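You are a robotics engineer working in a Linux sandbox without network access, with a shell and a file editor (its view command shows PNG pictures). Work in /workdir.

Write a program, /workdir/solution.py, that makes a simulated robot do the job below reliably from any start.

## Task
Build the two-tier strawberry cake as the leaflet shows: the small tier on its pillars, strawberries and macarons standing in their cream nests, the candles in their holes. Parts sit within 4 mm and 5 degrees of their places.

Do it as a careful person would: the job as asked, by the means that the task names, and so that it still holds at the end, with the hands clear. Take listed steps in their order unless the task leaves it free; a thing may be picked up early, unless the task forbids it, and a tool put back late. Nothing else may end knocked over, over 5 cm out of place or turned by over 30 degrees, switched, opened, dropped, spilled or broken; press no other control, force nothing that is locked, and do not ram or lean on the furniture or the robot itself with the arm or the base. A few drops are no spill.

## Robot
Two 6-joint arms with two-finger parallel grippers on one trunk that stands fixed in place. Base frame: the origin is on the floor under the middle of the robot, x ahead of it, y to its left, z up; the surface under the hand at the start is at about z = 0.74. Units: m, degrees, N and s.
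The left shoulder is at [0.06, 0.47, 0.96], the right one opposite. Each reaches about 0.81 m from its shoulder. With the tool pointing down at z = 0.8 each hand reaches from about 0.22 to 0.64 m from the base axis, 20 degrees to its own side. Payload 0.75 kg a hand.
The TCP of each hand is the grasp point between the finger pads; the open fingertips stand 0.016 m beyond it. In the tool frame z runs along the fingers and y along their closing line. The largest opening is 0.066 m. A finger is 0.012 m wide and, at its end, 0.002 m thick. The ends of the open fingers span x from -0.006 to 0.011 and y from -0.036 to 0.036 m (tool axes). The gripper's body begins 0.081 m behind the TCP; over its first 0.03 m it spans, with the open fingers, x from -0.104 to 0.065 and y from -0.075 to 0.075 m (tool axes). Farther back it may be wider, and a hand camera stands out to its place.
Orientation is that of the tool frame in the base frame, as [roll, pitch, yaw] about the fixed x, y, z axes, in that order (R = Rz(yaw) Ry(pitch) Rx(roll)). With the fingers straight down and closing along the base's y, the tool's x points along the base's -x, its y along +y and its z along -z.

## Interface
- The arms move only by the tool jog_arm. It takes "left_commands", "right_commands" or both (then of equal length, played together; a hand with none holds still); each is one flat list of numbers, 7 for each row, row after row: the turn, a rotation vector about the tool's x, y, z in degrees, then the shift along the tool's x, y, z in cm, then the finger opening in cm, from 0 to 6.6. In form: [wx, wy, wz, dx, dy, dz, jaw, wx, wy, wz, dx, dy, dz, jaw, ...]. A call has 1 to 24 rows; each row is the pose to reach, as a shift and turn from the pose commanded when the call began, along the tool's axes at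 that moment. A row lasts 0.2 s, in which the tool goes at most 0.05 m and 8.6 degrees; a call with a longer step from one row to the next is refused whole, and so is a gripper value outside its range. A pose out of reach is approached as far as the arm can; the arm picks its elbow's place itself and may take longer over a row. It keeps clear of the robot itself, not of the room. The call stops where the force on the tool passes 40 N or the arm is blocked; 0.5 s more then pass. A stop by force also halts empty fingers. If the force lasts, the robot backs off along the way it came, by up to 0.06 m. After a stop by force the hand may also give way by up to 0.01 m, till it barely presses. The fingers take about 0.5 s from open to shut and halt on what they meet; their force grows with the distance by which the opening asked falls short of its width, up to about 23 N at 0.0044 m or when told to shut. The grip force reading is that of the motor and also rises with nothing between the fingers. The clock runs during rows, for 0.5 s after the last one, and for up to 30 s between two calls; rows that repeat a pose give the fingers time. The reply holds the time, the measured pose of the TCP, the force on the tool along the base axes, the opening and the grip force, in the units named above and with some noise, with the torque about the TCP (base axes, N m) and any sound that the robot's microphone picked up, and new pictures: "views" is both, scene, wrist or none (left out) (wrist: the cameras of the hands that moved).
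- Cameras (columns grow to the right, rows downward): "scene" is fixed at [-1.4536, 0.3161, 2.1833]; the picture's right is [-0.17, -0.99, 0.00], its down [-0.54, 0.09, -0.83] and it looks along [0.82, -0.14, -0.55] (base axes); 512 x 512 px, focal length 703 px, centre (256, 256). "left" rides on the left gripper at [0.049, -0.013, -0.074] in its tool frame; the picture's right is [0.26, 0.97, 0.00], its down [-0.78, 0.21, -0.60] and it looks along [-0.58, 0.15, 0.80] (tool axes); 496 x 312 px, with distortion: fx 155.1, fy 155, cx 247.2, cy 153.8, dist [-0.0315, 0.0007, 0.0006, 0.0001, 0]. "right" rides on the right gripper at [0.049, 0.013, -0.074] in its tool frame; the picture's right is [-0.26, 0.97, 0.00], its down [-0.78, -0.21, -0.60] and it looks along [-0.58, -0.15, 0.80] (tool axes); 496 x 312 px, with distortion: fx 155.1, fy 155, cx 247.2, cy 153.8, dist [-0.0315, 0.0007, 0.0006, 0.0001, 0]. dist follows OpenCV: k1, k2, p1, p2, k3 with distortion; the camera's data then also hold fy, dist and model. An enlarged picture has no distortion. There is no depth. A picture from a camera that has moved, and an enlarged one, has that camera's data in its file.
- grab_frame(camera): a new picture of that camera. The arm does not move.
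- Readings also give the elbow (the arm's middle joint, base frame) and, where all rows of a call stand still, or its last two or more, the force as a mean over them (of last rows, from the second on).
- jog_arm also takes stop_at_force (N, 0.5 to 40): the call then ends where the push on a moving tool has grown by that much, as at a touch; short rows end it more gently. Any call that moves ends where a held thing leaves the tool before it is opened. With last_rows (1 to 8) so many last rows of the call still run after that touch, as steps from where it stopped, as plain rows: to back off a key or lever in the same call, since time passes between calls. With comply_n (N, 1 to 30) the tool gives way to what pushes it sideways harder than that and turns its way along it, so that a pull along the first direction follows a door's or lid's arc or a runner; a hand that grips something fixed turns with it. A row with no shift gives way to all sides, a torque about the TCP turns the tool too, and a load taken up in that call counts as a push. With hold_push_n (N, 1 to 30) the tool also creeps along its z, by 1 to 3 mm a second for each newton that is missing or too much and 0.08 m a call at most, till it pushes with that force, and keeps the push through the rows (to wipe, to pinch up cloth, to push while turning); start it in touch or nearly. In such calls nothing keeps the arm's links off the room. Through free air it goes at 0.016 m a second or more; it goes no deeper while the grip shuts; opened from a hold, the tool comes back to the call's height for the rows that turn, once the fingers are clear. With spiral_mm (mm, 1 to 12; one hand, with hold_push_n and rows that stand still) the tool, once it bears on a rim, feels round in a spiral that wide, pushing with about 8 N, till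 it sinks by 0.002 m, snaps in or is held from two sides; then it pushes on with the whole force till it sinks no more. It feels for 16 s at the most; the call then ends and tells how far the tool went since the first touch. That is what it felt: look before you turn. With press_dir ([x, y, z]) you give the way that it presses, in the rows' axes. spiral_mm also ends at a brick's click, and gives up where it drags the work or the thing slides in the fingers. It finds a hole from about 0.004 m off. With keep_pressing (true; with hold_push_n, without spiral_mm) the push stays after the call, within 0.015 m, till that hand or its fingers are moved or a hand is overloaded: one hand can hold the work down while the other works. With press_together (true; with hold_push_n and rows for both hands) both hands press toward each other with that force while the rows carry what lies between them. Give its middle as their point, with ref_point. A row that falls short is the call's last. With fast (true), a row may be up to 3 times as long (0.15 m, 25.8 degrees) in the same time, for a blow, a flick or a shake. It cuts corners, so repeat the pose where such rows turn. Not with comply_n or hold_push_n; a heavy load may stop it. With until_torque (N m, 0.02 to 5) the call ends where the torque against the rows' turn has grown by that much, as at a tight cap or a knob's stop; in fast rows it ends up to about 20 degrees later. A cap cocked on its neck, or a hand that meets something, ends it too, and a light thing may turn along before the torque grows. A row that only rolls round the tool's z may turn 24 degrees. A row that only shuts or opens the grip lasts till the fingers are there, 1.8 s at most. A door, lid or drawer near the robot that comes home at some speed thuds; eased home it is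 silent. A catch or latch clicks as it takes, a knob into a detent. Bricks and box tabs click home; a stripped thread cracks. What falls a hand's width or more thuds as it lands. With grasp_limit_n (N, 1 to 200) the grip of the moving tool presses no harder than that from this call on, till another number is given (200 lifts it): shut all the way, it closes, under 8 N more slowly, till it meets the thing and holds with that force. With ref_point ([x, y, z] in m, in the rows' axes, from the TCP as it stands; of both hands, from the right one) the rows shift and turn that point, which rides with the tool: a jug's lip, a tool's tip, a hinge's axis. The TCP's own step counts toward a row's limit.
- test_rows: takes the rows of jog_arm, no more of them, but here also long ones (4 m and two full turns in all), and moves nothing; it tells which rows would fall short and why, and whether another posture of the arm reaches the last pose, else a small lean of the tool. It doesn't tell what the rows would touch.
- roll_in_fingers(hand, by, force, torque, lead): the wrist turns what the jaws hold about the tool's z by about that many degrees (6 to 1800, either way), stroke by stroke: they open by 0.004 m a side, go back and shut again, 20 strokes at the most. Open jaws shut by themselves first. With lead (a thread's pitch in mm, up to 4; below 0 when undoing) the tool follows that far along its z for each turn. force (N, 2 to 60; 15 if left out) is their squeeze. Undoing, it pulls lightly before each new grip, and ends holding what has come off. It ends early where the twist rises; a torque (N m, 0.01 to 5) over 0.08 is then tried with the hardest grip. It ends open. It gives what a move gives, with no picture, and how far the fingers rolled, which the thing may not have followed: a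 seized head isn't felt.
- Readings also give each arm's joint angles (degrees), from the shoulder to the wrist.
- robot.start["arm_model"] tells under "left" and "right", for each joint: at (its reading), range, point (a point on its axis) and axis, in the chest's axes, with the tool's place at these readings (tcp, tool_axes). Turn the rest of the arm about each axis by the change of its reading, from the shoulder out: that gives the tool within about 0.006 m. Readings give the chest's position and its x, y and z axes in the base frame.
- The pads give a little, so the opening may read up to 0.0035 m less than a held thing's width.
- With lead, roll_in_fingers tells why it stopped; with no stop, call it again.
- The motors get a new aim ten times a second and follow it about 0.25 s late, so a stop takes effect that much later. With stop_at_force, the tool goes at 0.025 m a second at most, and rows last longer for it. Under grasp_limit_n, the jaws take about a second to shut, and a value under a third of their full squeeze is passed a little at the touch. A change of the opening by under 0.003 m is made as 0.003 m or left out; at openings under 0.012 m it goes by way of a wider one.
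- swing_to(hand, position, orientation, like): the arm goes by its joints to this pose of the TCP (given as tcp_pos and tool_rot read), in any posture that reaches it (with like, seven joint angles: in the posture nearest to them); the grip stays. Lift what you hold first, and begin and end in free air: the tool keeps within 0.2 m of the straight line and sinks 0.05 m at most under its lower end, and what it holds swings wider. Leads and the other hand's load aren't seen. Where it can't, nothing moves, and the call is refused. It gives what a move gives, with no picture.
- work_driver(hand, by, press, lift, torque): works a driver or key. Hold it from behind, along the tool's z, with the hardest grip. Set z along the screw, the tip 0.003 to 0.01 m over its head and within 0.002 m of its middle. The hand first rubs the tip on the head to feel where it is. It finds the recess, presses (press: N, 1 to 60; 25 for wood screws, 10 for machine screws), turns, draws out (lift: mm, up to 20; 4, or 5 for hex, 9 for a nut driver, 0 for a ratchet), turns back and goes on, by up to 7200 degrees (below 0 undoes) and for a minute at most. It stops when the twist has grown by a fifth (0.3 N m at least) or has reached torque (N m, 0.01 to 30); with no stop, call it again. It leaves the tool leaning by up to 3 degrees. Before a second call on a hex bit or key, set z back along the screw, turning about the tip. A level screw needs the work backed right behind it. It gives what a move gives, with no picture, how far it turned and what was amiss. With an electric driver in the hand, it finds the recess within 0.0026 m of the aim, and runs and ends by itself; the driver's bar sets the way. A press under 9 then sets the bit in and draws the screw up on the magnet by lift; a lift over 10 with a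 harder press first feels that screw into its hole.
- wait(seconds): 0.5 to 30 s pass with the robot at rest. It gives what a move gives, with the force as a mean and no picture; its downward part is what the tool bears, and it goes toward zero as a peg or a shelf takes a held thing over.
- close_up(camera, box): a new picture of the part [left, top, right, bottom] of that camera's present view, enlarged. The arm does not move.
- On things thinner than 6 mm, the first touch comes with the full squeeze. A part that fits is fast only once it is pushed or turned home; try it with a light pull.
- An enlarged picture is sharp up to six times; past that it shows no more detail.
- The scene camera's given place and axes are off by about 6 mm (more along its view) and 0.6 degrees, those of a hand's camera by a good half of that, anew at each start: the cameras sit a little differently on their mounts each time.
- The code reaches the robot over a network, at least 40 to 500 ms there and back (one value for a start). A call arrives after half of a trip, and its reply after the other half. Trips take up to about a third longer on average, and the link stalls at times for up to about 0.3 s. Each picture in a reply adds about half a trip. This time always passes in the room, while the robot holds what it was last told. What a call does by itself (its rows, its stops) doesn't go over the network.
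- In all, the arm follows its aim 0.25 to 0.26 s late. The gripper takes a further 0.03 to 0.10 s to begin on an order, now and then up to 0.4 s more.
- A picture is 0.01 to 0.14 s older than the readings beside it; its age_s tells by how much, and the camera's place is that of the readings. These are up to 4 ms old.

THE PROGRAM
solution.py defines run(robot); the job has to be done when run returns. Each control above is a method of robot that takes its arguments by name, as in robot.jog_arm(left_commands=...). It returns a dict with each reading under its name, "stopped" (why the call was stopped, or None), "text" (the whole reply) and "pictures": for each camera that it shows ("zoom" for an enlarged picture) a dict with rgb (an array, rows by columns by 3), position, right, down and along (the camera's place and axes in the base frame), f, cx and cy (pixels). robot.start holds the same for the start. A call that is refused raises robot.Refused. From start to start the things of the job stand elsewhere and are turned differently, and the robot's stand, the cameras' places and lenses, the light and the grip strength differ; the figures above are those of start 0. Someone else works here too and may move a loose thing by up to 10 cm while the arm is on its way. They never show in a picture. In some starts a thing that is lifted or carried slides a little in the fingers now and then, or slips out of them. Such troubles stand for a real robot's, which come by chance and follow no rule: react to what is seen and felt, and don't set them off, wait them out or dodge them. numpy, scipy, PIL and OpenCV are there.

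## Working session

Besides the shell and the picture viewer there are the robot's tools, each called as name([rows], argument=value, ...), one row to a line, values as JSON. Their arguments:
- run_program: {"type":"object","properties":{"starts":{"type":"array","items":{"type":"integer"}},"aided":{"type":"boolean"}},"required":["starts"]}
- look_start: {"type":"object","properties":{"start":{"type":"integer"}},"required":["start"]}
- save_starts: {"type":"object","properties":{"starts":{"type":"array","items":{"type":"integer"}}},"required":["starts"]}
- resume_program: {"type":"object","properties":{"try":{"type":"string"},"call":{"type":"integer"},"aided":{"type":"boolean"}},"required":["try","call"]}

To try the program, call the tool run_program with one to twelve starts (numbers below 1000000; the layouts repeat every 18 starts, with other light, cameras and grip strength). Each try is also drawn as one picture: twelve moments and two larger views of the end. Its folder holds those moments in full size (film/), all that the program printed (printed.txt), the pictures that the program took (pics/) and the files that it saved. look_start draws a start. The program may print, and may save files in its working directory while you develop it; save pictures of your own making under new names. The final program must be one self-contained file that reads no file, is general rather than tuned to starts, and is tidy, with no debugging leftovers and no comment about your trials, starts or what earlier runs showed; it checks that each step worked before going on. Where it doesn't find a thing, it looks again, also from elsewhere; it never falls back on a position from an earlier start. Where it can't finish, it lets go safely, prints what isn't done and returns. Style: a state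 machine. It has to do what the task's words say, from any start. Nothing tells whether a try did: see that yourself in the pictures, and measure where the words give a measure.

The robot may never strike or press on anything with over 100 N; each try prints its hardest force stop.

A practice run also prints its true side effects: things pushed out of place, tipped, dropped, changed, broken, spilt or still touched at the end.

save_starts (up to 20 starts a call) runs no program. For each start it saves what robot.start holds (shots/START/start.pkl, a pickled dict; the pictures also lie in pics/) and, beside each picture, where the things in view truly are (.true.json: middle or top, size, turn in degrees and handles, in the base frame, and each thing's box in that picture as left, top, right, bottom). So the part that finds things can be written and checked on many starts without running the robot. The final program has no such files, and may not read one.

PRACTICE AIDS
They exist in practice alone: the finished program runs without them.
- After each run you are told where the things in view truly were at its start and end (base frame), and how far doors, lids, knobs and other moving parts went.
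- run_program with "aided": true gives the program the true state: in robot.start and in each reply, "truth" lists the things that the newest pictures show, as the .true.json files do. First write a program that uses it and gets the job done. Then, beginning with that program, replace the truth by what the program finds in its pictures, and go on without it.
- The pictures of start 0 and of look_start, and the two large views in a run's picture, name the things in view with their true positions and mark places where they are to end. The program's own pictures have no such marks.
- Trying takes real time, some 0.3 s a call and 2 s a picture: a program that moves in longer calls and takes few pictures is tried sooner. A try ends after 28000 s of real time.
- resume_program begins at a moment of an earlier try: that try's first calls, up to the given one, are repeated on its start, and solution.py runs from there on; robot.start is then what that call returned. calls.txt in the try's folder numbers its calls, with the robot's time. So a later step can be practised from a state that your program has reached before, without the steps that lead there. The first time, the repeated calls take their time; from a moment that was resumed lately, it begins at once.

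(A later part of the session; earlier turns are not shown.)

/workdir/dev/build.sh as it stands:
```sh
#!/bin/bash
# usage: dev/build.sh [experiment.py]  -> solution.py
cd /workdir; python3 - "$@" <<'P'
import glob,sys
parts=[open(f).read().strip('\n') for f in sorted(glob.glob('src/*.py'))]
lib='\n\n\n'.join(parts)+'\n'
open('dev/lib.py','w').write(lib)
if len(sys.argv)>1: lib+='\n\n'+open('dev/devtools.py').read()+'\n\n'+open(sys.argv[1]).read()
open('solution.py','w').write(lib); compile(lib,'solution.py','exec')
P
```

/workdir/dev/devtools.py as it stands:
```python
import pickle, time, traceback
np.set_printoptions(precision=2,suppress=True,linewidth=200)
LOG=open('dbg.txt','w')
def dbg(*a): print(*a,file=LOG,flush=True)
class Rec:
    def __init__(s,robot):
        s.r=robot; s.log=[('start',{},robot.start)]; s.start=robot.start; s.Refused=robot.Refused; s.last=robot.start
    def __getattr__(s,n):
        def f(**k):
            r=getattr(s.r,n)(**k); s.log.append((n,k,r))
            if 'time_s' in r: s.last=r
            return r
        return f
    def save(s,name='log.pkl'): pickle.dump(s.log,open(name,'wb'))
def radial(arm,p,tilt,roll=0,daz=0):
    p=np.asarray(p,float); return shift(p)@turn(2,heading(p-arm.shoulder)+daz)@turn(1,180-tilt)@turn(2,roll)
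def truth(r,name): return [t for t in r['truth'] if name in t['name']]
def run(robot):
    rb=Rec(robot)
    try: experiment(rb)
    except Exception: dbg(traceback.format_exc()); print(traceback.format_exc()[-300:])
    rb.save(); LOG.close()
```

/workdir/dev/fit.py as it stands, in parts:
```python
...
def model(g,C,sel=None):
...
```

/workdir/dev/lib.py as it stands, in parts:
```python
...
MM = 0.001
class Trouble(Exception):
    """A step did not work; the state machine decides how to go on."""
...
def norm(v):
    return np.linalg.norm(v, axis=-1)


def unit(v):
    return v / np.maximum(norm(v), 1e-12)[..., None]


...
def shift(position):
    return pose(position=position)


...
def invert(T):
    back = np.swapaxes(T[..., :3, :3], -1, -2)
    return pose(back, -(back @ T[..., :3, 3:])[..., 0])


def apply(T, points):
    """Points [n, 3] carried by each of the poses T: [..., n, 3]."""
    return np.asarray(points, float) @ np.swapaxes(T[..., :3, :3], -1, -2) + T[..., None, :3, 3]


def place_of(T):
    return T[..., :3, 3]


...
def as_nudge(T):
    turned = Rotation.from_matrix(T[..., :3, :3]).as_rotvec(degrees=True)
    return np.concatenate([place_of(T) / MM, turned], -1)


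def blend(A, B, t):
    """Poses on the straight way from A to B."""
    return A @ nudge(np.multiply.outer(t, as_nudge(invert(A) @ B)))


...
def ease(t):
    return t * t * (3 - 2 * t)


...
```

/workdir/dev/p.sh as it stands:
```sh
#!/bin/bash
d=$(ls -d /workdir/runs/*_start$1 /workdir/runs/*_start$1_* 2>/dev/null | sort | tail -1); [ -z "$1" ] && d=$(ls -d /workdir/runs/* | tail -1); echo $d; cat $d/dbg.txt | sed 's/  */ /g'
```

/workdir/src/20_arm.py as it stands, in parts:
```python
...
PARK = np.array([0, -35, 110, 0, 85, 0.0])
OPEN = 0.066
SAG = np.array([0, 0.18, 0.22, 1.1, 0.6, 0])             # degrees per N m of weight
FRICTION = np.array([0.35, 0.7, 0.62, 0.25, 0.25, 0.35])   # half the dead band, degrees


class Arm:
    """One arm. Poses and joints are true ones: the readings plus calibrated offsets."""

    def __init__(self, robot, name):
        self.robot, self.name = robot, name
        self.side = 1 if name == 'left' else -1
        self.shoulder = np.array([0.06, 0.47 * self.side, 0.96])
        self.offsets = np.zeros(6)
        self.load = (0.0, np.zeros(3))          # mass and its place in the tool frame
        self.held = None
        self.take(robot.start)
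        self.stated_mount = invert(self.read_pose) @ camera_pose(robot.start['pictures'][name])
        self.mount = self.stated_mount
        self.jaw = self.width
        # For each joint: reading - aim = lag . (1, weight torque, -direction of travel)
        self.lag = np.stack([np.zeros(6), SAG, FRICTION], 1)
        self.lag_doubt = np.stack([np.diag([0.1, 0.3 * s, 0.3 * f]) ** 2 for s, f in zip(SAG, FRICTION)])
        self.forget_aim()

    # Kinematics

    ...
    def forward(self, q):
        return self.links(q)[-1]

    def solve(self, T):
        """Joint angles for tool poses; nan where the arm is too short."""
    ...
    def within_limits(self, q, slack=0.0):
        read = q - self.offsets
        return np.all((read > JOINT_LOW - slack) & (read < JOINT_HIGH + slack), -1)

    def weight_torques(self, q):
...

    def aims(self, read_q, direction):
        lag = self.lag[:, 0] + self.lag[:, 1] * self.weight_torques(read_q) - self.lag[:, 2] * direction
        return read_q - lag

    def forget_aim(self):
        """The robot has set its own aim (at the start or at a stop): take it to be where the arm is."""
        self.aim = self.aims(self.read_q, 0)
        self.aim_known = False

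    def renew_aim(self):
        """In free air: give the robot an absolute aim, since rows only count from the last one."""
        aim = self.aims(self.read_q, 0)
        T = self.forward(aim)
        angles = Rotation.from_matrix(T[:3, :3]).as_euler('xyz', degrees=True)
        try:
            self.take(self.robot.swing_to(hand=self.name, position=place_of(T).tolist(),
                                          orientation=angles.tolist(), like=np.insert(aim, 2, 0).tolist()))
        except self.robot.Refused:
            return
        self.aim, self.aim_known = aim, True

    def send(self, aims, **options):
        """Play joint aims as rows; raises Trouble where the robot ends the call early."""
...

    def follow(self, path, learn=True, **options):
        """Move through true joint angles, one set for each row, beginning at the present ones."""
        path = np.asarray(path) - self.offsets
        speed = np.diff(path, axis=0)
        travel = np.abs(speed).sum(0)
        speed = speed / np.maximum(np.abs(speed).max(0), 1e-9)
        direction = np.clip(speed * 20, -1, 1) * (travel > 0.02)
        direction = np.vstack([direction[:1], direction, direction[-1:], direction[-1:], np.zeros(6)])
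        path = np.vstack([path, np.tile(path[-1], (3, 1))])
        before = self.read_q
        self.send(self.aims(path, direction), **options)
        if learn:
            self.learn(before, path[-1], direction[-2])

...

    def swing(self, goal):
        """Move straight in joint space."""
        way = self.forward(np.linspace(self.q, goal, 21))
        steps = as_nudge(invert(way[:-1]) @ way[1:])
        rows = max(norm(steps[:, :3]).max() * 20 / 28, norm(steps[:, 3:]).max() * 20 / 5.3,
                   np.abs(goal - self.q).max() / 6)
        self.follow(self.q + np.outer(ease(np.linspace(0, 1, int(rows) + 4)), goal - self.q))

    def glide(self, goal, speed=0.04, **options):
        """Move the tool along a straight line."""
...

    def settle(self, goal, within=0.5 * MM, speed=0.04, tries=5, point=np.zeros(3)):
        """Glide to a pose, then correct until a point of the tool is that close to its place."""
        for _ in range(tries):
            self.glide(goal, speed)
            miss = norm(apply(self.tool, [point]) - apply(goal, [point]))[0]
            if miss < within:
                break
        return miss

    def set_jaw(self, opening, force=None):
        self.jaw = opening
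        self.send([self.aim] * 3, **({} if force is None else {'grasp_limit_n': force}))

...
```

run_program(starts=[2], aided=true)

```text
start 2: the program ran to its end; ended at 181 s after 138 calls; force stops 0; side effects: none; picture: runs/016_start2/film.png
truly, at the start (base frame, m): large cake tier middle [0.551, 0.06, 0.781], turned -89.0 degrees; small cake tier middle [0.417, -0.315, 0.774], turned 168.0 degrees; cake pillar middle [0.634, -0.161, 0.798], turned -94.0 degrees; cake pillar middle [0.63, -0.212, 0.798], turned -94.0 degrees; cake pillar middle [0.626, -0.264, 0.798], turned -94.0 degrees; cake pillar middle [0.622, -0.316, 0.798], turned -94.0 degrees; birthday candle middle [0.583, -0.143, 0.788], turned -94.0 degrees; birthday candle middle [0.58, -0.188, 0.788], turned -94.0 degrees; birthday candle middle [0.576, -0.234, 0.788], turned -94.0 degrees; birthday candle middle [0.572, -0.28, 0.788], turned -94.0 degrees; birthday candle middle [0.569, -0.326, 0.788], turned -94.0 degrees; hulled strawberry middle [0.658, 0.256, 0.759], turned 38.0 degrees; hulled strawberry middle [0.343, 0.127, 0.759], turned 118.0 degrees; hulled strawberry middle [0.354, -0.05, 0.759], turned 96.0 degrees; hulled strawberry middle [0.556, 0.498, 0.759], turned -2.0 degrees; hulled strawberry middle [0.436, 0.298, 0.767], turned 118.0 degrees
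truly, at the end (base frame, m): large cake tier middle [0.551, 0.06, 0.781], turned -89.0 degrees; small cake tier middle [0.417, -0.315, 0.774], turned 168.0 degrees; cake pillar middle [0.634, -0.161, 0.798], turned -94.0 degrees; cake pillar middle [0.63, -0.212, 0.798], turned -94.0 degrees; cake pillar middle [0.626, -0.264, 0.798], turned -94.0 degrees; cake pillar middle [0.622, -0.316, 0.798], turned -94.0 degrees; birthday candle middle [0.583, -0.143, 0.788], turned -94.0 degrees; birthday candle middle [0.58, -0.188, 0.788], turned -94.0 degrees; birthday candle middle [0.576, -0.234, 0.788], turned -94.0 degrees; birthday candle middle [0.572, -0.28, 0.788], turned -94.0 degrees; birthday candle middle [0.569, -0.326, 0.788], turned -94.0 degrees; hulled strawberry middle [0.658, 0.256, 0.759], turned 38.0 degrees; hulled strawberry middle [0.343, 0.127, 0.759], turned 118.0 degrees; hulled strawberry middle [0.354, -0.05, 0.759], turned 96.0 degrees; hulled strawberry middle [0.556, 0.498, 0.759], turned -2.0 degrees; hulled strawberry middle [0.436, 0.298, 0.767], turned 118.0 degrees
```

```bash
cd /workdir; dev/p.sh 
```

```text
/workdir/runs/016_start2
[-1 -6 -6 -6 -6 -5 -1 -1 -1 3 3 2 -1 -1 -1 0 2 2 2 1 0 -1 -1 0 -2 -2 0 -3 -4 -4]
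[-1 0 1 1 1 1 1 2 2 -1 0 -1 1 1 1 1 1 1 1 1 0 1 0 0 0 0 2 2 1 1]
[ -4 -20 -21 -22 -23 -23 -20 -23 -23 -23 -25 -27 -27 -28 -30 -31 -34 -37 -38 -45 -48 -50 -49 -58 -61 -63 -62 -67 -70 -71]
 [4 3 3 3 3 3 3 3 3 5 4 5 3 3 3 3 3 3 3 3 4 3 4 4 4 4 4 4 5 5]
 [62 64 61 61 61 61 60 61 60 64 63 61 57 55 56 56 60 60 58 56 56 56 53 56 56 56 54 50 53 53]
 [53 71 72 70 66 63 61 60 57 50 49 50 52 53 50 46 41 43 44 60 59 56 54 66 64 62 63 72 65 62]
 [ -7 -7 -10 -10 -10 -10 -10 -10 -10 -10 -10 -10 -10 -10 -10 -10 -10 -10 -10 -10 -10 -10 -10 -10 -10 -10 -19 -19 -17 -17]
 [ 13 5 6 10 15 13 1 4 8 0 4 5 11 9 13 16 17 13 11 -8 -4 3 8 -13 -6 -2 -12 -12 0 4]
 [ 9 9 10 10 10 10 10 10 10 11 11 11 11 11 11 10 11 11 11 11 11 11 11 11 11 11 11 11 10 10]
[ 1 11 11 13 14 15 14 22 23 23 23 31 33 34 41 42 44 45 45 47 54 55 57 58 64 65 67 68 76 84]
[-1 1 1 1 2 2 0 0 1 1 1 1 -1 -1 2 2 2 3 2 2 2 2 2 1 2 3 3 3 2 4]
[ 0 -3 -3 -2 -4 -3 -7 -9 -9 -9 -10 -13 -10 -9 3 4 5 5 6 -1 -1 0 -5 -4 -5 -4 -4 -3 -4 -8]
 [7 5 5 5 5 5 5 6 5 5 5 6 5 4 2 2 2 2 2 2 2 2 2 2 2 2 2 2 3 2]
 [37 56 51 47 45 42 40 51 46 41 38 49 47 43 48 44 41 37 31 36 45 41 43 40 48 45 41 37 50 64]
 [142 115 124 130 134 137 146 134 142 150 156 144 140 147 114 121 124 132 142 143 127 133 137 140 128 131 138 145 122 108]
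 [-18 -18 -18 -18 -19 -18 -16 -18 -18 -18 -18 -18 -7 -5 -6 -6 -6 -6 -6 -6 -6 -6 -6 -6 -8 -9 -9 -9 -8 -14]
 [-25 -15 -18 -23 -23 -22 -21 -25 -29 -32 -30 -34 -26 -30 -3 -8 -9 -13 -20 -21 -11 -16 -16 -18 -14 -13 -18 -23 -10 -9]
 [19 19 19 19 18 18 12 19 19 19 19 19 9 12 11 7 7 7 7 7 7 7 7 7 8 8 8 8 8 10]
[ 1 2 2 3 3 4 3 3 4 5 5 7 11 12 13 13 12 12 14 14 13 14 13 13 12 11 10 10 10 10]
[ 1 2 11 13 14 15 16 17 18 20 20 20 22 22 29 30 37 38 39 41 41 42 43 44 48 51 51 54 67 68]
[ 0 1 0 1 2 3 3 4 4 4 3 4 0 1 0 0 -1 -2 -1 -3 -3 -4 -4 -5 -6 -6 -7 -8 -11 -11]
 [39 41 33 34 36 37 39 42 44 44 44 47 48 51 47 49 43 44 46 47 50 52 54 55 52 51 53 54 43 44]
 [ 80 83 87 88 88 89 86 87 88 89 90 92 102 104 106 106 105 106 106 107 106 107 106 107 107 103 103 104 105 105]
 [91 86 77 74 71 70 74 70 69 68 68 64 54 50 48 49 50 51 52 53 55 54 56 56 58 64 66 66 68 68]
 [-25 -28 -20 -23 -25 -28 -32 -35 -38 -35 -27 -29 -29 -35 -33 -37 -25 -27 -30 -33 -37 -40 -40 -43 -34 -29 -32 -36 -26 -30]
 [-14 -11 3 2 6 1 3 6 5 4 3 3 2 5 3 3 2 2 -5 -6 -6 -7 -7 -8 -7 -10 -11 -11 -11 -11]
 [34 38 24 28 32 36 40 44 48 49 38 42 45 51 46 50 35 39 43 47 51 55 58 62 46 41 49 49 37 41]
[ 9 5 0 1 4 1 -1 4 -2 -6 -2 6]
[-1 1 3 6 6 9 8 9 11 11 11 12]
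[ 3 3 -1 -5 11 2 -7 -2 2 5 15 4]
[-7 -3 5 8 -2 7 10 5 12 17 13 19]
[ 0 2 4 3 4 3 5 6 5 10 8 9]
[-21 -28 -26 -34 -36 -32 -37 -38 -23 -24 -30 -23]
[ 8 -2 -8 -2 -5 -7 -6 -10 -5 0 1 -2]
[-2 -2 -3 -4 -8 -6 -4 -3 -5 -4 -4 -1]
[35 26 34 62 64 63 88 93 59 85 99 78]
```

```bash
cd /workdir; python3 - <<'P'
s=open('src/20_arm.py').read()
s=s.replace("FRICTION = np.array([0.35, 0.7, 0.62, 0.25, 0.25, 0.35])   # half the dead band, degrees",
"FRICTION = np.array([0.33, 0.7, 0.45, 0.15, 0.15, 0.15])   # half the dead band, degrees\nCLOUD = np.vstack([np.zeros(3), np.random.default_rng(0).normal(size=(300, 3))])")
old=s[s.index("        # For each joint: reading - aim"):s.index("        self.forget_aim()\n\n    # Kinematics")]
s=s.replace(old,"        self.bias = np.zeros(6)                 # what the model of the sag misses\n")
old=s[s.index("    def aims(self"):s.index("    def renew_aim")]
s=s.replace(old,'''    def lead(self, read_q):
        """How far the aims must lead the joints to hold them there without the help of friction."""
        return self.bias - SAG * self.weight_torques(read_q)

    def forget_aim(self):
        """The robot has set its own aim (at the start or at a stop): take it to be where the arm is."""
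        self.aim = self.read_q + self.lead(self.read_q)
        self.band = self.lead(self.read_q) + np.outer([-1, 1], FRICTION)
        self.aim_known = False

''')
s=s.replace("        aim = self.aims(self.read_q, 0)\n        T =","        aim = self.read_q + self.lead(self.read_q)\n        T =")
old=s[s.index("    def follow(self"):s.index("    def swing(self")]
s=s.replace(old,'''    def follow(self, path, **options):
        """Move through true joint angles, one set for each row, beginning at the present ones."""
        path = np.asarray(path) - self.offsets
        speed = np.diff(path, axis=0)
        direction = np.clip(20 * speed / np.maximum(np.abs(speed).max(0), 1e-9), -1, 1)
        direction = direction * (np.abs(speed).sum(0) > 0.15)
        direction = np.vstack([direction[:1], direction, direction[-1:]])
        path = np.vstack([path, path[-1]])
        self.send(path + self.lead(path) + FRICTION * direction, **options)
        slid = np.abs(path[-1] - path[0]) > 0.7
        middle = self.aim - self.read_q - FRICTION * direction[-1]
        self.bias += 0.25 * slid * np.clip(middle - self.lead(self.read_q), -0.6, 0.6)
        self.band = np.where(slid, middle, self.lead(self.read_q)) + np.outer([-1, 1], FRICTION)

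    def steer(self, goal, point, learn=True):
        """One small move that takes a point of the tool to where the goal pose has it.

        A joint moves only when its aim leads it by more than the friction band. The aim keeps its
        orientation, which the robot follows only coarsely, and is shifted as the band requires.
        """
        before, command = self.read_q, self.forward(self.aim)
        self.band = np.stack([np.minimum(self.band[0], self.aim - before), np.maximum(self.band[1], self.aim - before)])
        wanted = apply(goal, [point])[0]
        best = plain = wanted - apply(self.tool, [point])[0]
        for spread in (5, 2, 1, 0.4, 0.15):
            shifts = best + spread * MM * CLOUD
            aims = self.solve(shift(shifts) @ command)
            tools = self.forward(np.clip(before, aims - self.band[1], aims - self.band[0]) + self.offsets)
            cost = (norm(apply(tools, [point])[:, 0] - wanted) ** 2 + (0.08 * norm(shifts - plain)) ** 2
                    + (0.3 * MM * norm(tools[:, :3, :3] - goal[:3, :3]).sum(-1) * 35) ** 2)
            best = shifts[np.argmin(np.nan_to_num(cost, nan=np.inf))]
        shares = np.linspace(0, 1, int(norm(best) / (3 * MM)) + 2)[1:]
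        aims = self.solve(shift(np.outer(np.append(shares, 1), best)) @ command)
        if not self.within_limits(aims + self.offsets, slack=4).all():
            raise Trouble(f'the {self.name} arm is at the end of its reach')
        self.send(aims)
        if learn:
            moved, lead = self.read_q - before, self.aim - self.read_q
            self.band[0] = np.where(moved < -0.08, lead, np.minimum(self.band[0], lead - FRICTION * (moved > 0.08)))
            self.band[1] = np.where(moved > 0.08, lead, np.maximum(self.band[1], lead + FRICTION * (moved < -0.08)))
        return wanted - apply(self.tool, [point])[0]

''')
old=s[s.index("    def settle(self"):s.index("    def set_jaw")]
s=s.replace(old,'''    def settle(self, goal, point=np.zeros(3), within=0.5 * MM, tries=6):
        for _ in range(tries):
            if norm(apply(self.tool, [point]) - apply(goal, [point]))[0] < within:
                break
            self.steer(goal, point)

''')
open('src/20_arm.py','w').write(s)
P
cat > dev/e1.py <<'E'
def experiment(rb):
    L=Arm(rb,'left'); R=Arm(rb,'right'); rng=np.random.default_rng(0); O=np.zeros(3)
    for A in (L,R): A.renew_aim(); A.swing(PARK)
    for A in (L,R):
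        for k in range(6):
            while True:
                T=radial(A,[rng.uniform(.35,.6),A.side*rng.uniform(0,.2),0.97],rng.uniform(10,60),rng.uniform(-90,90),rng.uniform(-25,25))
                if A.within_limits(A.solve(T),-5) and A.within_limits(A.solve(shift(-.08*Z)@T),-5): break
            A.swing(A.solve(T))
            e=lambda T:(place_of(A.tool)-place_of(T))/MM
            s='swing %.1f'%norm(e(T)); G=shift(-.03*Z)@T; A.glide(G); s+=' glide %.1f settle'%norm(e(G))
            for i in range(4): A.steer(G,O); s+=' %.2f'%norm(e(G))
            s+=' ang %.1f | down'%norm(as_nudge(invert(G)@A.tool)[3:])
            for dz in (8,8,8,4,4,3,3):
                G=shift(-dz*MM*Z)@G; A.steer(G,O); s+=' %.1f/%.1f'%(norm(e(G)[:2]),e(G)[2])
            s+=' | small'
            for d in ([1,0,0],[0,1,0],[-1,-1,0],[2,2,0],[0,0,2]):
                G=shift(np.array(d)*MM)@G; A.steer(G,O); s+=' %.1f'%norm(e(G)); A.steer(G,O); s+='>%.1f'%norm(e(G))
            dbg(s+' ang %.1f'%norm(as_nudge(invert(G)@A.tool)[3:]))
        dbg(A.bias); A.swing(PARK)
E
dev/build.sh dev/e1.py
```

```text
(no output)
```

run_program(starts=[2], aided=true)

```text
start 2: the program ran to its end; ended at 477 s after 288 calls; force stops 0; side effects: none; picture: runs/017_start2/film.png
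truly, at the start (base frame, m): large cake tier middle [0.551, 0.06, 0.781], turned -89.0 degrees; small cake tier middle [0.417, -0.315, 0.774], turned 168.0 degrees; cake pillar middle [0.634, -0.161, 0.798], turned -94.0 degrees; cake pillar middle [0.63, -0.212, 0.798], turned -94.0 degrees; cake pillar middle [0.626, -0.264, 0.798], turned -94.0 degrees; cake pillar middle [0.622, -0.316, 0.798], turned -94.0 degrees; birthday candle middle [0.583, -0.143, 0.788], turned -94.0 degrees; birthday candle middle [0.58, -0.188, 0.788], turned -94.0 degrees; birthday candle middle [0.576, -0.234, 0.788], turned -94.0 degrees; birthday candle middle [0.572, -0.28, 0.788], turned -94.0 degrees; birthday candle middle [0.569, -0.326, 0.788], turned -94.0 degrees; hulled strawberry middle [0.658, 0.256, 0.759], turned 38.0 degrees; hulled strawberry middle [0.343, 0.127, 0.759], turned 118.0 degrees; hulled strawberry middle [0.354, -0.05, 0.759], turned 96.0 degrees; hulled strawberry middle [0.556, 0.498, 0.759], turned -2.0 degrees; hulled strawberry middle [0.436, 0.298, 0.767], turned 118.0 degrees
truly, at the end (base frame, m): large cake tier middle [0.551, 0.06, 0.781], turned -89.0 degrees; small cake tier middle [0.417, -0.315, 0.774], turned 168.0 degrees; cake pillar middle [0.634, -0.161, 0.798], turned -94.0 degrees; cake pillar middle [0.63, -0.212, 0.798], turned -94.0 degrees; cake pillar middle [0.626, -0.264, 0.798], turned -94.0 degrees; cake pillar middle [0.622, -0.316, 0.798], turned -94.0 degrees; birthday candle middle [0.583, -0.143, 0.788], turned -94.0 degrees; birthday candle middle [0.58, -0.188, 0.788], turned -94.0 degrees; birthday candle middle [0.576, -0.234, 0.788], turned -94.0 degrees; birthday candle middle [0.572, -0.28, 0.788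], turned -94.0 degrees; birthday candle middle [0.569, -0.326, 0.788], turned -94.0 degrees; hulled strawberry middle [0.658, 0.256, 0.759], turned 38.0 degrees; hulled strawberry middle [0.343, 0.127, 0.759], turned 118.0 degrees; hulled strawberry middle [0.354, -0.05, 0.759], turned 96.0 degrees; hulled strawberry middle [0.556, 0.498, 0.759], turned -2.0 degrees; hulled strawberry middle [0.436, 0.298, 0.767], turned 118.0 degrees
```

```bash
cd /workdir; dev/p.sh 
```

```text
/workdir/runs/017_start2
swing 4.1 glide 2.2 settle 1.10 1.59 2.12 0.54 ang 1.4 | down 1.3/1.6 0.7/0.3 0.0/0.5 0.4/-0.3 0.4/0.3 0.2/-2.0 0.7/-0.0 | small 1.8>3.0 1.1>0.7 1.0>0.5 0.8>0.8 3.6>2.0 ang 1.8
swing 2.7 glide 1.4 settle 1.43 1.01 0.74 0.47 ang 0.5 | down 0.6/2.6 0.6/-0.9 0.4/-0.6 1.0/1.3 0.9/-2.9 1.1/-1.8 0.7/-0.1 | small 1.2>1.3 2.1>2.1 1.8>4.5 0.6>0.3 1.1>0.6 ang 1.1
swing 8.7 glide 4.1 settle 2.35 2.51 0.96 1.57 ang 0.3 | down 1.5/4.7 0.4/1.4 0.2/2.1 1.0/2.6 1.6/-3.7 0.8/-0.8 0.7/1.0 | small 1.5>2.0 2.3>2.3 2.6>2.9 1.9>2.3 1.4>1.2 ang 0.4
swing 2.2 glide 1.6 settle 0.56 1.47 0.82 0.63 ang 0.9 | down 0.6/1.7 0.8/0.4 0.2/1.0 0.5/-1.4 0.9/0.4 1.8/-1.4 0.6/0.1 | small 2.9>1.1 0.6>0.8 1.8>1.5 2.0>1.4 1.1>2.0 ang 1.3
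swing 1.5 glide 1.1 settle 1.38 0.74 0.64 0.66 ang 1.1 | down 1.2/4.2 0.8/-0.2 1.2/-0.7 1.2/-0.7 1.5/0.2 0.9/1.5 0.8/0.4 | small 3.0>1.0 1.1>1.8 1.7>1.5 1.5>0.4 1.8>2.1 ang 1.1
swing 1.3 glide 2.5 settle 1.16 1.01 2.54 0.59 ang 0.6 | down 0.3/2.9 0.6/-1.0 2.1/-0.1 1.2/0.9 2.0/2.3 0.8/0.1 1.2/-0.5 | small 1.5>1.2 1.4>1.2 2.0>2.3 1.5>0.2 1.3>1.5 ang 1.9
[-0.03 0.12 0.01 -0.24 0.14 0.16]
swing 2.1 glide 0.8 settle 2.06 2.27 1.92 1.75 ang 0.5 | down 1.1/-0.8 1.2/0.1 1.9/-2.2 2.4/-4.6 1.3/4.7 1.3/-0.4 0.8/-0.1 | small 1.5>1.8 1.3>1.1 1.7>1.7 2.2>2.7 1.2>1.6 ang 0.7
swing 1.1 glide 1.4 settle 0.24 0.32 0.63 1.45 ang 0.1 | down 0.6/-0.4 1.2/0.8 0.9/1.6 1.1/-0.8 0.6/0.0 0.4/1.3 0.6/-0.5 | small 1.6>2.0 0.3>0.5 4.8>1.7 1.6>3.5 3.6>1.8 ang 0.9
swing 0.4 glide 1.0 settle 1.01 1.93 0.26 0.32 ang 0.4 | down 0.3/-1.2 1.0/-1.5 0.4/2.0 0.3/0.1 0.6/0.1 0.8/0.7 0.7/0.6 | small 2.3>0.9 0.9>1.2 0.8>1.2 1.2>0.3 1.4>1.5 ang 1.0
swing 2.6 glide 2.1 settle 0.91 1.17 0.95 0.89 ang 0.7 | down 1.2/1.8 3.0/-5.0 1.6/0.7 0.8/-0.8 1.3/0.9 0.1/1.0 0.6/1.1 | small 1.1>1.1 2.0>1.2 0.9>1.4 1.2>1.9 2.2>0.9 ang 0.5
swing 3.4 glide 1.7 settle 1.88 1.90 1.78 1.39 ang 1.2 | down 0.5/0.8 1.0/-2.5 0.8/1.9 1.1/4.6 1.3/-3.9 0.3/0.9 0.7/-1.5 | small 2.2>1.9 0.8>1.1 3.0>0.9 1.3>0.9 0.8>1.0 ang 0.7
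swing 2.3 glide 2.2 settle 1.21 1.54 1.66 1.58 ang 0.6 | down 1.0/0.4 1.0/0.5 0.3/-2.5 0.4/0.0 0.5/1.2 1.0/1.2 0.5/-2.2 | small 1.7>1.0 1.8>1.3 5.1>0.9 2.7>1.8 1.5>1.9 ang 0.4
[-0.06 0.16 0.1 0.25 0.05 -0.4 ]
```

```bash
cd /workdir; cat > dev/e2.py <<'E'
def experiment(rb):
    L=Arm(rb,'left'); R=Arm(rb,'right'); rng=np.random.default_rng(0)
    for A in (L,R): A.renew_aim(); A.swing(PARK)
    A=L
    for p,tilt,roll,daz in (([.5,.05,.9],40,0,0),([.58,.0,.9],55,60,15),([.4,.2,.9],15,0,-20)):
        T=radial(A,p,tilt,roll,daz); qB=A.solve(T); A.swing(A.solve(shift(.05*Z)@T)); A.glide(T); r=unit((place_of(T)-A.shoulder)*[1,1,0]); t=np.cross(Z,r); B=np.array([r,t,Z]); C=A.forward(A.aim); dbg(qB)
        def mv(ds): A.send([A.solve(shift(d*MM)@C) for d in ds])
        for name,d,sh in (('fast',25*Z,[1,1,.5,0,0]),('slow',25*Z,[1,1,.7,.45,.27,.15,.07,.02,0,0]),('diag',25*Z-8*r+12*t,[1,1,.7,.45,.27,.15,.07,.02,0,0]),('diagfast',25*Z-8*r+12*t,[1,1,.5,0,0])):
            out=[];qq=[]
            for k in range(11): mv([d*s for s in sh]); out.append(B@(place_of(A.tool)-place_of(T))*1e3); qq.append(A.read_q-A.aim)
            dbg(name,np.mean(out[1:],0),np.std(out[1:],0),np.mean(qq[1:],0),np.std(qq[1:],0))
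E
dev/build.sh dev/e2.py
```

```text
(no output)
```

run_program(starts=[2], aided=true)

```text
start 2: the program ran to its end; ended at 335 s after 143 calls; force stops 0; side effects: none; picture: runs/018_start2/film.png
truly, at the start (base frame, m): large cake tier middle [0.551, 0.06, 0.781], turned -89.0 degrees; small cake tier middle [0.417, -0.315, 0.774], turned 168.0 degrees; cake pillar middle [0.634, -0.161, 0.798], turned -94.0 degrees; cake pillar middle [0.63, -0.212, 0.798], turned -94.0 degrees; cake pillar middle [0.626, -0.264, 0.798], turned -94.0 degrees; cake pillar middle [0.622, -0.316, 0.798], turned -94.0 degrees; birthday candle middle [0.583, -0.143, 0.788], turned -94.0 degrees; birthday candle middle [0.58, -0.188, 0.788], turned -94.0 degrees; birthday candle middle [0.576, -0.234, 0.788], turned -94.0 degrees; birthday candle middle [0.572, -0.28, 0.788], turned -94.0 degrees; birthday candle middle [0.569, -0.326, 0.788], turned -94.0 degrees; hulled strawberry middle [0.658, 0.256, 0.759], turned 38.0 degrees; hulled strawberry middle [0.343, 0.127, 0.759], turned 118.0 degrees; hulled strawberry middle [0.354, -0.05, 0.759], turned 96.0 degrees; hulled strawberry middle [0.556, 0.498, 0.759], turned -2.0 degrees; hulled strawberry middle [0.436, 0.298, 0.767], turned 118.0 degrees
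truly, at the end (base frame, m): large cake tier middle [0.551, 0.06, 0.781], turned -89.0 degrees; small cake tier middle [0.417, -0.315, 0.774], turned 168.0 degrees; cake pillar middle [0.634, -0.161, 0.798], turned -94.0 degrees; cake pillar middle [0.63, -0.212, 0.798], turned -94.0 degrees; cake pillar middle [0.626, -0.264, 0.798], turned -94.0 degrees; cake pillar middle [0.622, -0.316, 0.798], turned -94.0 degrees; birthday candle middle [0.583, -0.143, 0.788], turned -94.0 degrees; birthday candle middle [0.58, -0.188, 0.788], turned -94.0 degrees; birthday candle middle [0.576, -0.234, 0.788], turned -94.0 degrees; birthday candle middle [0.572, -0.28, 0.788], turned -94.0 degrees; birthday candle middle [0.569, -0.326, 0.788], turned -94.0 degrees; hulled strawberry middle [0.658, 0.256, 0.759], turned 38.0 degrees; hulled strawberry middle [0.343, 0.127, 0.759], turned 118.0 degrees; hulled strawberry middle [0.354, -0.05, 0.759], turned 96.0 degrees; hulled strawberry middle [0.556, 0.498, 0.759], turned -2.0 degrees; hulled strawberry middle [0.436, 0.298, 0.767], turned 118.0 degrees
```

```bash
cd /workdir; dev/p.sh 
```

```text
/workdir/runs/018_start2
[43.67 31.99 83.66 0. 24.35 -0. ]
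fast [-0.19 0.29 0.15] [0.54 0.21 0.81] [ 0.03 0.47 0.19 -0.15 0.48 0.01] [0.01 0.13 0.18 0.12 0.14 0.15]
slow [ 0.46 0.2 -0.05] [0.45 0.13 0.57] [ 0.04 0.61 -0.02 -0.14 0.58 0.06] [0.01 0.12 0.13 0.05 0.05 0.08]
diag [-2.88 4.19 -4.49] [0.35 0.44 0.59] [-0.35 0.59 0.64 -0.05 0.59 -0.23] [0.05 0.08 0.1 0.08 0.11 0.11]
diagfast [-3.07 3.13 -3.29] [0.8 0.87 1.15] [-0.25 0.44 0.67 -0.07 0.68 -0.2 ] [0.1 0.14 0.23 0.14 0.2 0.19]
[ 46.57 47.9 62.05 -44.72 22.82 -6.16]
fast [ 0.24 -0.07 2.14] [0.84 0.3 0.46] [-0. 0.45 0.23 0.59 0.25 -0.87] [0.01 0.2 0.36 0.36 0.13 0.43]
slow [0.59 0.23 0.98] [0.38 0.14 0.77] [-0.02 0.65 0.06 0.62 0.3 -0.91] [0.01 0.08 0.17 0.2 0.1 0.24]
diag [-2.32 4.97 -4.26] [0.87 0.46 0.65] [-0.4 0.58 0.85 0.67 0.27 -0.97] [0.05 0.21 0.38 0.37 0.15 0.42]
diagfast [-3.71 4.55 -4.92] [1.06 1.05 0.66] [-0.37 0.34 1.43 0.26 0.04 -0.5 ] [0.1 0.26 0.45 0.35 0.19 0.4 ]
[ 35.83 12.74 106.49 7.81 47.14 -27.26]
fast [-1.22 2.94 -0.88] [0.76 0.25 0.69] [ 0.02 0.27 0.09 -0.19 0.38 0.21] [0.02 0.14 0.18 0.05 0.11 0.12]
slow [-0.71 3.15 -1.03] [0.54 0.14 0.52] [-0. 0.37 -0.03 -0.21 0.41 0.26] [0.01 0.09 0.13 0.03 0.08 0.07]
diag [-1.27 5.19 -1.75] [0.38 0.48 0.82] [-0.32 0.41 0.06 -0.08 0.41 -0.21] [0.06 0.09 0.06 0.01 0.1 0.08]
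diagfast [-0.89 4.65 -1.21] [0.57 0.78 1.24] [-0.25 0.4 -0.03 -0.08 0.46 -0.18] [0.1 0.21 0.16 0.02 0.11 0.11]
```

```bash
cd /workdir; cat > dev/e2.py <<'E'
def experiment(rb):
    L=Arm(rb,'left'); R=Arm(rb,'right'); rng=np.random.default_rng(0)
    for A in (L,R): A.renew_aim(); A.swing(PARK)
    A=R
    for p,tilt,roll,daz in (([.5,.0,.9],40,0,0),([.58,.0,.9],55,60,15),([.4,-.2,.9],15,0,-20)):
        T=radial(A,p,tilt,roll,daz); qB=A.solve(T); A.swing(A.solve(shift(.05*Z)@T)); A.glide(T); r=unit((place_of(T)-A.shoulder)*[1,1,0]); t=np.cross(Z,r); B=np.array([r,t,Z]); C=A.forward(A.aim); u0=A.aim.copy(); dbg(qB)
        P1=[.5,1,1,.7,.45,.27,.15,.07,.02,0,0]; P2=[.5,1]+list(np.linspace(1,0,18)**2)+[0]; P3=[.5,1]+list(np.linspace(1,0,18))+[0]
        dq=np.array([1.3,-2.2,1.5,1,1.2,1]); d=25*Z-8*r+12*t
        for name,sh in (('P1',P1),('P2',P2),('P3',P3)):
          for kind in 'jc':
            out=[];qq=[]
            for k in range(13):
                A.send([u0+dq*s if kind=='j' else A.solve(shift(d*s*MM)@C) for s in sh]); out.append(B@(place_of(A.tool)-place_of(T))*1e3); qq.append(A.read_q-A.aim)
            dbg(name,kind,np.mean(out[1:],0),np.std(out[1:],0),np.mean(qq[1:],0),np.std(qq[1:],0))
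E
dev/build.sh dev/e2.py
```

```text
(no output)
```

run_program(starts=[7], aided=true)

```text
start 7: the program ran to its end; ended at 1067 s after 245 calls; force stops 0; side effects: none; picture: runs/019_start7/film.png
truly, at the start (base frame, m): large cake tier middle [0.461, 0.056, 0.781], turned -172.0 degrees; small cake tier middle [0.347, -0.235, 0.774], turned -48.0 degrees; cake pillar middle [0.634, -0.187, 0.798], turned -78.0 degrees; cake pillar middle [0.644, -0.238, 0.798], turned -78.0 degrees; cake pillar middle [0.655, -0.289, 0.798], turned -78.0 degrees; cake pillar middle [0.665, -0.339, 0.798], turned -78.0 degrees; birthday candle middle [0.58, -0.183, 0.788], turned -78.0 degrees; birthday candle middle [0.589, -0.229, 0.788], turned -78.0 degrees; birthday candle middle [0.598, -0.274, 0.788], turned -78.0 degrees; birthday candle middle [0.608, -0.319, 0.788], turned -78.0 degrees; birthday candle middle [0.617, -0.364, 0.788], turned -78.0 degrees; hulled strawberry middle [0.397, 0.512, 0.759], turned 148.0 degrees; hulled strawberry middle [0.655, 0.288, 0.759], turned -41.0 degrees; hulled strawberry middle [0.757, 0.385, 0.759], turned -62.0 degrees; hulled strawberry middle [0.29, 0.346, 0.759], turned 141.0 degrees; hulled strawberry middle [0.454, 0.408, 0.767], turned -158.0 degrees
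truly, at the end (base frame, m): large cake tier middle [0.461, 0.056, 0.781], turned -172.0 degrees; small cake tier middle [0.347, -0.235, 0.774], turned -48.0 degrees; cake pillar middle [0.634, -0.187, 0.798], turned -78.0 degrees; cake pillar middle [0.644, -0.238, 0.798], turned -78.0 degrees; cake pillar middle [0.655, -0.289, 0.798], turned -78.0 degrees; cake pillar middle [0.665, -0.339, 0.798], turned -78.0 degrees; birthday candle middle [0.58, -0.183, 0.788], turned -78.0 degrees; birthday candle middle [0.589, -0.229, 0.788], turned -78.0 degrees; birthday candle middle [0.598, -0.274, 0.788], turned -78.0 degrees; birthday candle middle [0.608, -0.319, 0.788], turned -78.0 degrees; birthday candle middle [0.617, -0.364, 0.788], turned -78.0 degrees; hulled strawberry middle [0.397, 0.512, 0.759], turned 148.0 degrees; hulled strawberry middle [0.655, 0.288, 0.759], turned -41.0 degrees; hulled strawberry middle [0.757, 0.385, 0.759], turned -62.0 degrees; hulled strawberry middle [0.29, 0.346, 0.759], turned 141.0 degrees; hulled strawberry middle [0.454, 0.408, 0.767], turned -158.0 degrees
```

```bash
cd /workdir; dev/p.sh
```

```text
/workdir/runs/019_start7
[46.89 38.69 71.58 0. 29.73 -0. ]
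P1 j [-2.92 3.54 -3.71] [0.4 0.62 0.44] [ 0.23 0.54 0.86 0.16 0.5 -0.02] [0.04 0.06 0.18 0.25 0.22 0.2 ]
P1 c [-2.68 4. -3.15] [0.34 0.33 1.06] [0.3 0.47 0.98 0.02 0.24 0.05] [0.04 0.09 0.1 0.06 0.08 0.08]
P2 j [-2.7 4.16 -3.45] [0.37 0.47 0.59] [ 0.28 0.53 0.87 0.18 0.4 -0.06] [0.05 0.07 0.15 0.27 0.25 0.26]
P2 c [-2.71 4.04 -3.18] [0.34 0.46 0.58] [ 0.28 0.54 0.76 0.12 0.58 -0.05] [0.05 0.05 0.1 0.07 0.07 0.1 ]
P3 j [-2.84 4.08 -3.49] [0.41 0.45 0.79] [ 0.32 0.53 0.86 -0.07 0.47 0.05] [0.08 0.09 0.13 0.28 0.24 0.16]
P3 c [-2.88 4.09 -3.64] [0.24 0.3 0.57] [ 0.38 0.54 0.84 -0.45 0.51 0.66] [0.03 0.07 0.08 0.04 0.06 0.07]
[37.65 47.9 62.05 44.72 22.82 6.16]
P1 j [-2.68 4.19 -4.32] [0.49 0.67 0.51] [ 0.24 0.62 0.92 0.1 0.36 -0.12] [0.05 0.1 0.17 0.4 0.2 0.26]
P1 c [-2.77 4.43 -4.34] [0.47 0.35 0.48] [ 0.31 0.55 1.06 -0.08 0.13 -0. ] [0.04 0.1 0.16 0.25 0.06 0.24]
P2 j [-2.51 4.2 -4.04] [0.45 0.53 0.7 ] [ 0.26 0.62 0.86 -0.18 0.34 0.02] [0.05 0.1 0.17 0.29 0.21 0.29]
P2 c [-2.79 4.49 -4.05] [0.35 0.45 0.3 ] [ 0.28 0.6 0.78 -0.61 0.55 0.71] [0.04 0.07 0.14 0.15 0.06 0.18]
P3 j [-2.57 4.47 -3.75] [0.38 0.69 0.85] [ 0.27 0.57 0.93 0.11 0.31 -0.13] [0.07 0.09 0.16 0.4 0.19 0.41]
P3 c [-3. 4.7 -4.43] [0.43 0.42 0.4 ] [ 0.28 0.58 0.95 -0.12 0.45 0.31] [0.04 0.08 0.16 0.19 0.04 0.22]
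[ 41.08 12.74 106.49 -7.81 47.14 27.26]
P1 j [-4.83 -1.01 -6.2 ] [0.71 0.44 0.49] [0.24 0.4 0.82 0.2 0.22 0.06] [0.09 0.07 0.12 0.24 0.23 0.25]
P1 c [-1.86 -0.67 -3.08] [0.49 0.46 0.49] [0.27 0.33 0.33 0.2 0.22 0.11] [0.07 0.09 0.09 0.12 0.06 0.25]
P2 j [-5.13 -0.55 -6.16] [0.45 0.47 0.51] [0.28 0.36 0.87 0.27 0.23 0.1 ] [0.06 0.07 0.1 0.1 0.18 0.15]
P2 c [-1.82 -0.68 -3.12] [0.34 0.38 0.53] [0.3 0.34 0.34 0.1 0.21 0.11] [0.05 0.08 0.03 0.01 0.07 0.07]
P3 j [-5.1 -0.73 -6.15] [0.86 0.54 0.54] [ 0.22 0.36 0.85 0.37 0.23 -0.09] [0.09 0.08 0.09 0.15 0.25 0.26]
P3 c [-1.4 -0.77 -2.72] [0.37 0.43 0.43] [0.29 0.34 0.26 0.07 0.22 0.24] [0.06 0.06 0.07 0.02 0.08 0.07]
```

```bash
cd /workdir; python3 - <<'P'
s=open('src/20_arm.py').read()
old=s[s.index("FRICTION = np"):s.index("\n\nclass Arm")]
s=s.replace(old,"FRICTION = np.array([0.28, 0.66, 0.3, 0.1, 0.1, 0.1])   # half the dead band, degrees\nRUN_UP = np.array([0.6, -1.0, -0.7, 0.4, 0.6, 0.4])     # a detour that frees every joint and lifts the hand\n")
s=s.replace("        self.band = self.lead(self.read_q) + np.outer([-1, 1], FRICTION)\n        self.aim_known","        self.aim_known")
old=s[s.index("    def follow(self"):s.index("    def set_jaw")]
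s=s.replace(old,'''    def follow(self, path, learn=0.25, **options):
        """Move through true joint angles, one set for each row, beginning at the present ones.

        A joint's aim leads it by the friction band while it moves; the last miss refines the model.
        """
        path = np.asarray(path) - self.offsets
        speed = np.diff(path, axis=0)
        direction = np.clip(30 * speed / np.maximum(np.abs(speed).max(0), 1e-9), -1, 1)
        moves = np.abs(speed).sum(0) > 0.12
        direction = np.vstack([direction[:1] / 2, direction, direction[-1:]]) * moves
        path = np.vstack([path, path[-1]])
        self.send(path + self.lead(path) + FRICTION * direction, **options)
        self.bias += learn * (np.abs(direction[-1]) > 0.3) * np.clip(path[-1] - self.read_q, -0.8, 0.8)

    def swing(self, goal):
        """Move straight in joint space."""
        way = self.forward(np.linspace(self.q, goal, 21))
        steps = as_nudge(invert(way[:-1]) @ way[1:])
        rows = max(norm(steps[:, :3]).max() * 20 / 28, norm(steps[:, 3:]).max() * 20 / 5.3,
                   np.abs(goal - self.q).max() / 6)
        self.follow(self.q + np.outer(ease(np.linspace(0, 1, int(rows) + 5)), goal - self.q), learn=0.1)

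    def glide(self, goal, speed=0.04, **options):
        """Move the tool along a straight line, with a soft start and end."""
        step = as_nudge(invert(self.tool) @ goal)
        rows = max(norm(step[:3]) * MM / speed / 0.2, norm(step[3:]) / 3, np.sqrt(3 * norm(step[:3])))
        path = self.solve(blend(self.tool, goal, ease(np.linspace(0, 1, int(rows) + 3))))
        if not self.within_limits(path, slack=3.5).all() or np.abs(np.diff(path, axis=0)).max() > 25:
            raise Trouble(f'the {self.name} arm cannot follow that line')
        self.follow(path, **options)

    def miss(self, goal, point=np.zeros(3)):
        return (apply(goal, [point]) - apply(self.tool, [point]))[0]

    def settle(self, goal, point=np.zeros(3), within=0.7 * MM):
        """Come to a pose again and again from the same side, until a point of the tool is right above its place."""
        q = self.solve(goal)
        for learn in (0.8, 0.6, 0.5, 0.4, 0.3, 0.3):
            miss = self.miss(goal, point)
            if norm(miss[:2]) < within and abs(miss[2]) < 3 * within:
                return
            self.follow(np.vstack([np.linspace(self.q, q + RUN_UP, 4),
                                   q + np.outer(np.linspace(1, 0, 9)[1:] ** 1.6, RUN_UP)]), learn=learn)
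            within += 0.05 * MM

''')
open('src/20_arm.py','w').write(s)
P
cat > dev/e1.py <<'E'
def experiment(rb):
    L=Arm(rb,'left'); R=Arm(rb,'right'); rng=np.random.default_rng(0); O=np.zeros(3)
    for A in (L,R): A.renew_aim(); A.swing(PARK)
    for A in (L,R):
        for k in range(10):
            while True:
                T=radial(A,[rng.uniform(.35,.6),A.side*rng.uniform(0,.2),0.97],rng.uniform(10,60),rng.uniform(-90,90),rng.uniform(-25,25))
                if A.within_limits(A.solve(T),-5) and A.within_limits(A.solve(shift(-.08*Z)@T),-5): break
            A.swing(A.solve(T))
            e=lambda T:'%.1f/%.1f'%(norm(A.miss(T)[:2])/MM,A.miss(T)[2]/MM)
            s='swing '+e(T); G=shift(-.04*Z)@T; A.glide(G); s+=' glide '+e(G); n=len(rb.log)
            A.settle(G); s+=' settle %d '%(len(rb.log)-n)+e(G)+' down'
            for dz in (15,5,5):
                G=shift(-dz*MM*Z)@G; A.glide(G,learn=0); s+=' '+e(G)
            A.set_jaw(OPEN); s+=' wait '+e(G)
            dbg(s+' ang %.1f'%norm(as_nudge(invert(G)@A.tool)[3:]))
        dbg(A.bias); A.swing(PARK)
E
dev/build.sh dev/e1.py
```

```text
(no output)
```

run_program(starts=[7], aided=true)

```text
start 7: the program ran to its end; ended at 302 s after 99 calls; force stops 0; side effects: none; picture: runs/020_start7/film.png
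truly, at the start (base frame, m): large cake tier middle [0.461, 0.056, 0.781], turned -172.0 degrees; small cake tier middle [0.347, -0.235, 0.774], turned -48.0 degrees; cake pillar middle [0.634, -0.187, 0.798], turned -78.0 degrees; cake pillar middle [0.644, -0.238, 0.798], turned -78.0 degrees; cake pillar middle [0.655, -0.289, 0.798], turned -78.0 degrees; cake pillar middle [0.665, -0.339, 0.798], turned -78.0 degrees; birthday candle middle [0.58, -0.183, 0.788], turned -78.0 degrees; birthday candle middle [0.589, -0.229, 0.788], turned -78.0 degrees; birthday candle middle [0.598, -0.274, 0.788], turned -78.0 degrees; birthday candle middle [0.608, -0.319, 0.788], turned -78.0 degrees; birthday candle middle [0.617, -0.364, 0.788], turned -78.0 degrees; hulled strawberry middle [0.397, 0.512, 0.759], turned 148.0 degrees; hulled strawberry middle [0.655, 0.288, 0.759], turned -41.0 degrees; hulled strawberry middle [0.757, 0.385, 0.759], turned -62.0 degrees; hulled strawberry middle [0.29, 0.346, 0.759], turned 141.0 degrees; hulled strawberry middle [0.454, 0.408, 0.767], turned -158.0 degrees
truly, at the end (base frame, m): large cake tier middle [0.461, 0.056, 0.781], turned -172.0 degrees; small cake tier middle [0.347, -0.235, 0.774], turned -48.0 degrees; cake pillar middle [0.634, -0.187, 0.798], turned -78.0 degrees; cake pillar middle [0.644, -0.238, 0.798], turned -78.0 degrees; cake pillar middle [0.655, -0.289, 0.798], turned -78.0 degrees; cake pillar middle [0.665, -0.339, 0.798], turned -78.0 degrees; birthday candle middle [0.58, -0.183, 0.788], turned -78.0 degrees; birthday candle middle [0.589, -0.229, 0.788], turned -78.0 degrees; birthday candle middle [0.598, -0.274, 0.788], turned -78.0 degrees; birthday candle middle [0.608, -0.319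, 0.788], turned -78.0 degrees; birthday candle middle [0.617, -0.364, 0.788], turned -78.0 degrees; hulled strawberry middle [0.397, 0.512, 0.759], turned 148.0 degrees; hulled strawberry middle [0.655, 0.288, 0.759], turned -41.0 degrees; hulled strawberry middle [0.757, 0.385, 0.759], turned -62.0 degrees; hulled strawberry middle [0.29, 0.346, 0.759], turned 141.0 degrees; hulled strawberry middle [0.454, 0.408, 0.767], turned -158.0 degrees
   s='swing '+e(T); G=shift(-.04*Z)@T; A.glide(G); s+=' glide '+e(G); n=len(rb.log)
                                        ~~~~~~~^^^
  File "solution.py", line 289, in glide
    raise Trouble(f'the {self.name} arm cannot follow that line')
<run_path>.Trouble: the right arm cannot follow that line
```

```bash
cd /workdir; dev/p.sh 
```

```text
/workdir/runs/020_start7
swing 1.1/-0.5 glide 1.6/-4.4 settle 1 0.5/-2.0 down 1.1/-1.0 1.5/-0.4 1.4/-0.7 wait 1.3/-0.3 ang 0.6
swing 0.5/0.8 glide 0.7/-1.3 settle 0 0.7/-1.3 down 0.9/-1.4 1.1/-0.5 1.4/-0.6 wait 1.3/-0.1 ang 0.2
swing 0.8/2.5 glide 0.5/-0.4 settle 0 0.5/-0.4 down 0.5/-0.2 0.4/-0.8 0.7/-1.9 wait 0.6/-1.4 ang 0.3
swing 0.7/0.5 glide 0.4/-0.5 settle 0 0.4/-0.5 down 0.9/-0.2 1.1/-0.2 0.3/1.4 wait 0.4/1.6 ang 0.3
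swing 1.5/2.3 glide 1.4/-1.6 settle 1 0.3/-0.2 down 0.3/-0.8 1.2/0.8 1.3/1.0 wait 1.3/1.3 ang 0.4
swing 0.9/0.4 glide 0.5/1.4 settle 0 0.5/1.4 down 1.4/1.9 1.2/1.5 1.0/2.1 wait 1.0/3.0 ang 0.9
swing 2.4/1.6 glide 1.1/-0.8 settle 2 0.7/2.2 down 1.0/-2.9 1.6/-3.5 1.1/-1.5 wait 1.0/-1.1 ang 0.2
swing 1.5/-1.1 glide 2.3/-2.1 settle 1 0.1/-0.8 down 1.6/-2.3 1.7/-1.9 1.3/-1.8 wait 1.2/-1.3 ang 0.3
swing 2.2/-1.1 glide 2.1/-1.3 settle 2 0.3/-0.7 down 1.3/0.0 1.3/0.1 1.3/0.2 wait 1.3/0.6 ang 0.3
swing 0.6/1.9 glide 1.7/-0.8 settle 3 0.3/0.5 down 0.8/-1.5 0.5/-0.9 0.9/-2.1 wait 0.8/-1.6 ang 0.4
[0.06 0.12 0.18 0.1 0.03 0.14]
swing 0.8/-3.1 glide 1.3/1.2 settle 2 0.4/-0.6 down 0.5/-3.6 0.5/-2.0 0.8/-4.1 wait 0.6/-3.8 ang 0.2
swing 0.5/3.3 glide 1.2/-2.7 settle 3 0.5/-0.1 down 1.0/-0.0 1.3/-1.5 1.4/0.4 wait 1.5/1.4 ang 0.3
Traceback (most recent call last):
 File "solution.py", line 341, in run
 try: experiment(rb)
 ~~~~~~~~~~^^^^
 File "solution.py", line 356, in experiment
 s='swing '+e(T); G=shift(-.04*Z)@T; A.glide(G); s+=' glide '+e(G); n=len(rb.log)
 ~~~~~~~^^^
 File "solution.py", line 289, in glide
 raise Trouble(f'the {self.name} arm cannot follow that line')
<run_path>.Trouble: the right arm cannot follow that line
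```

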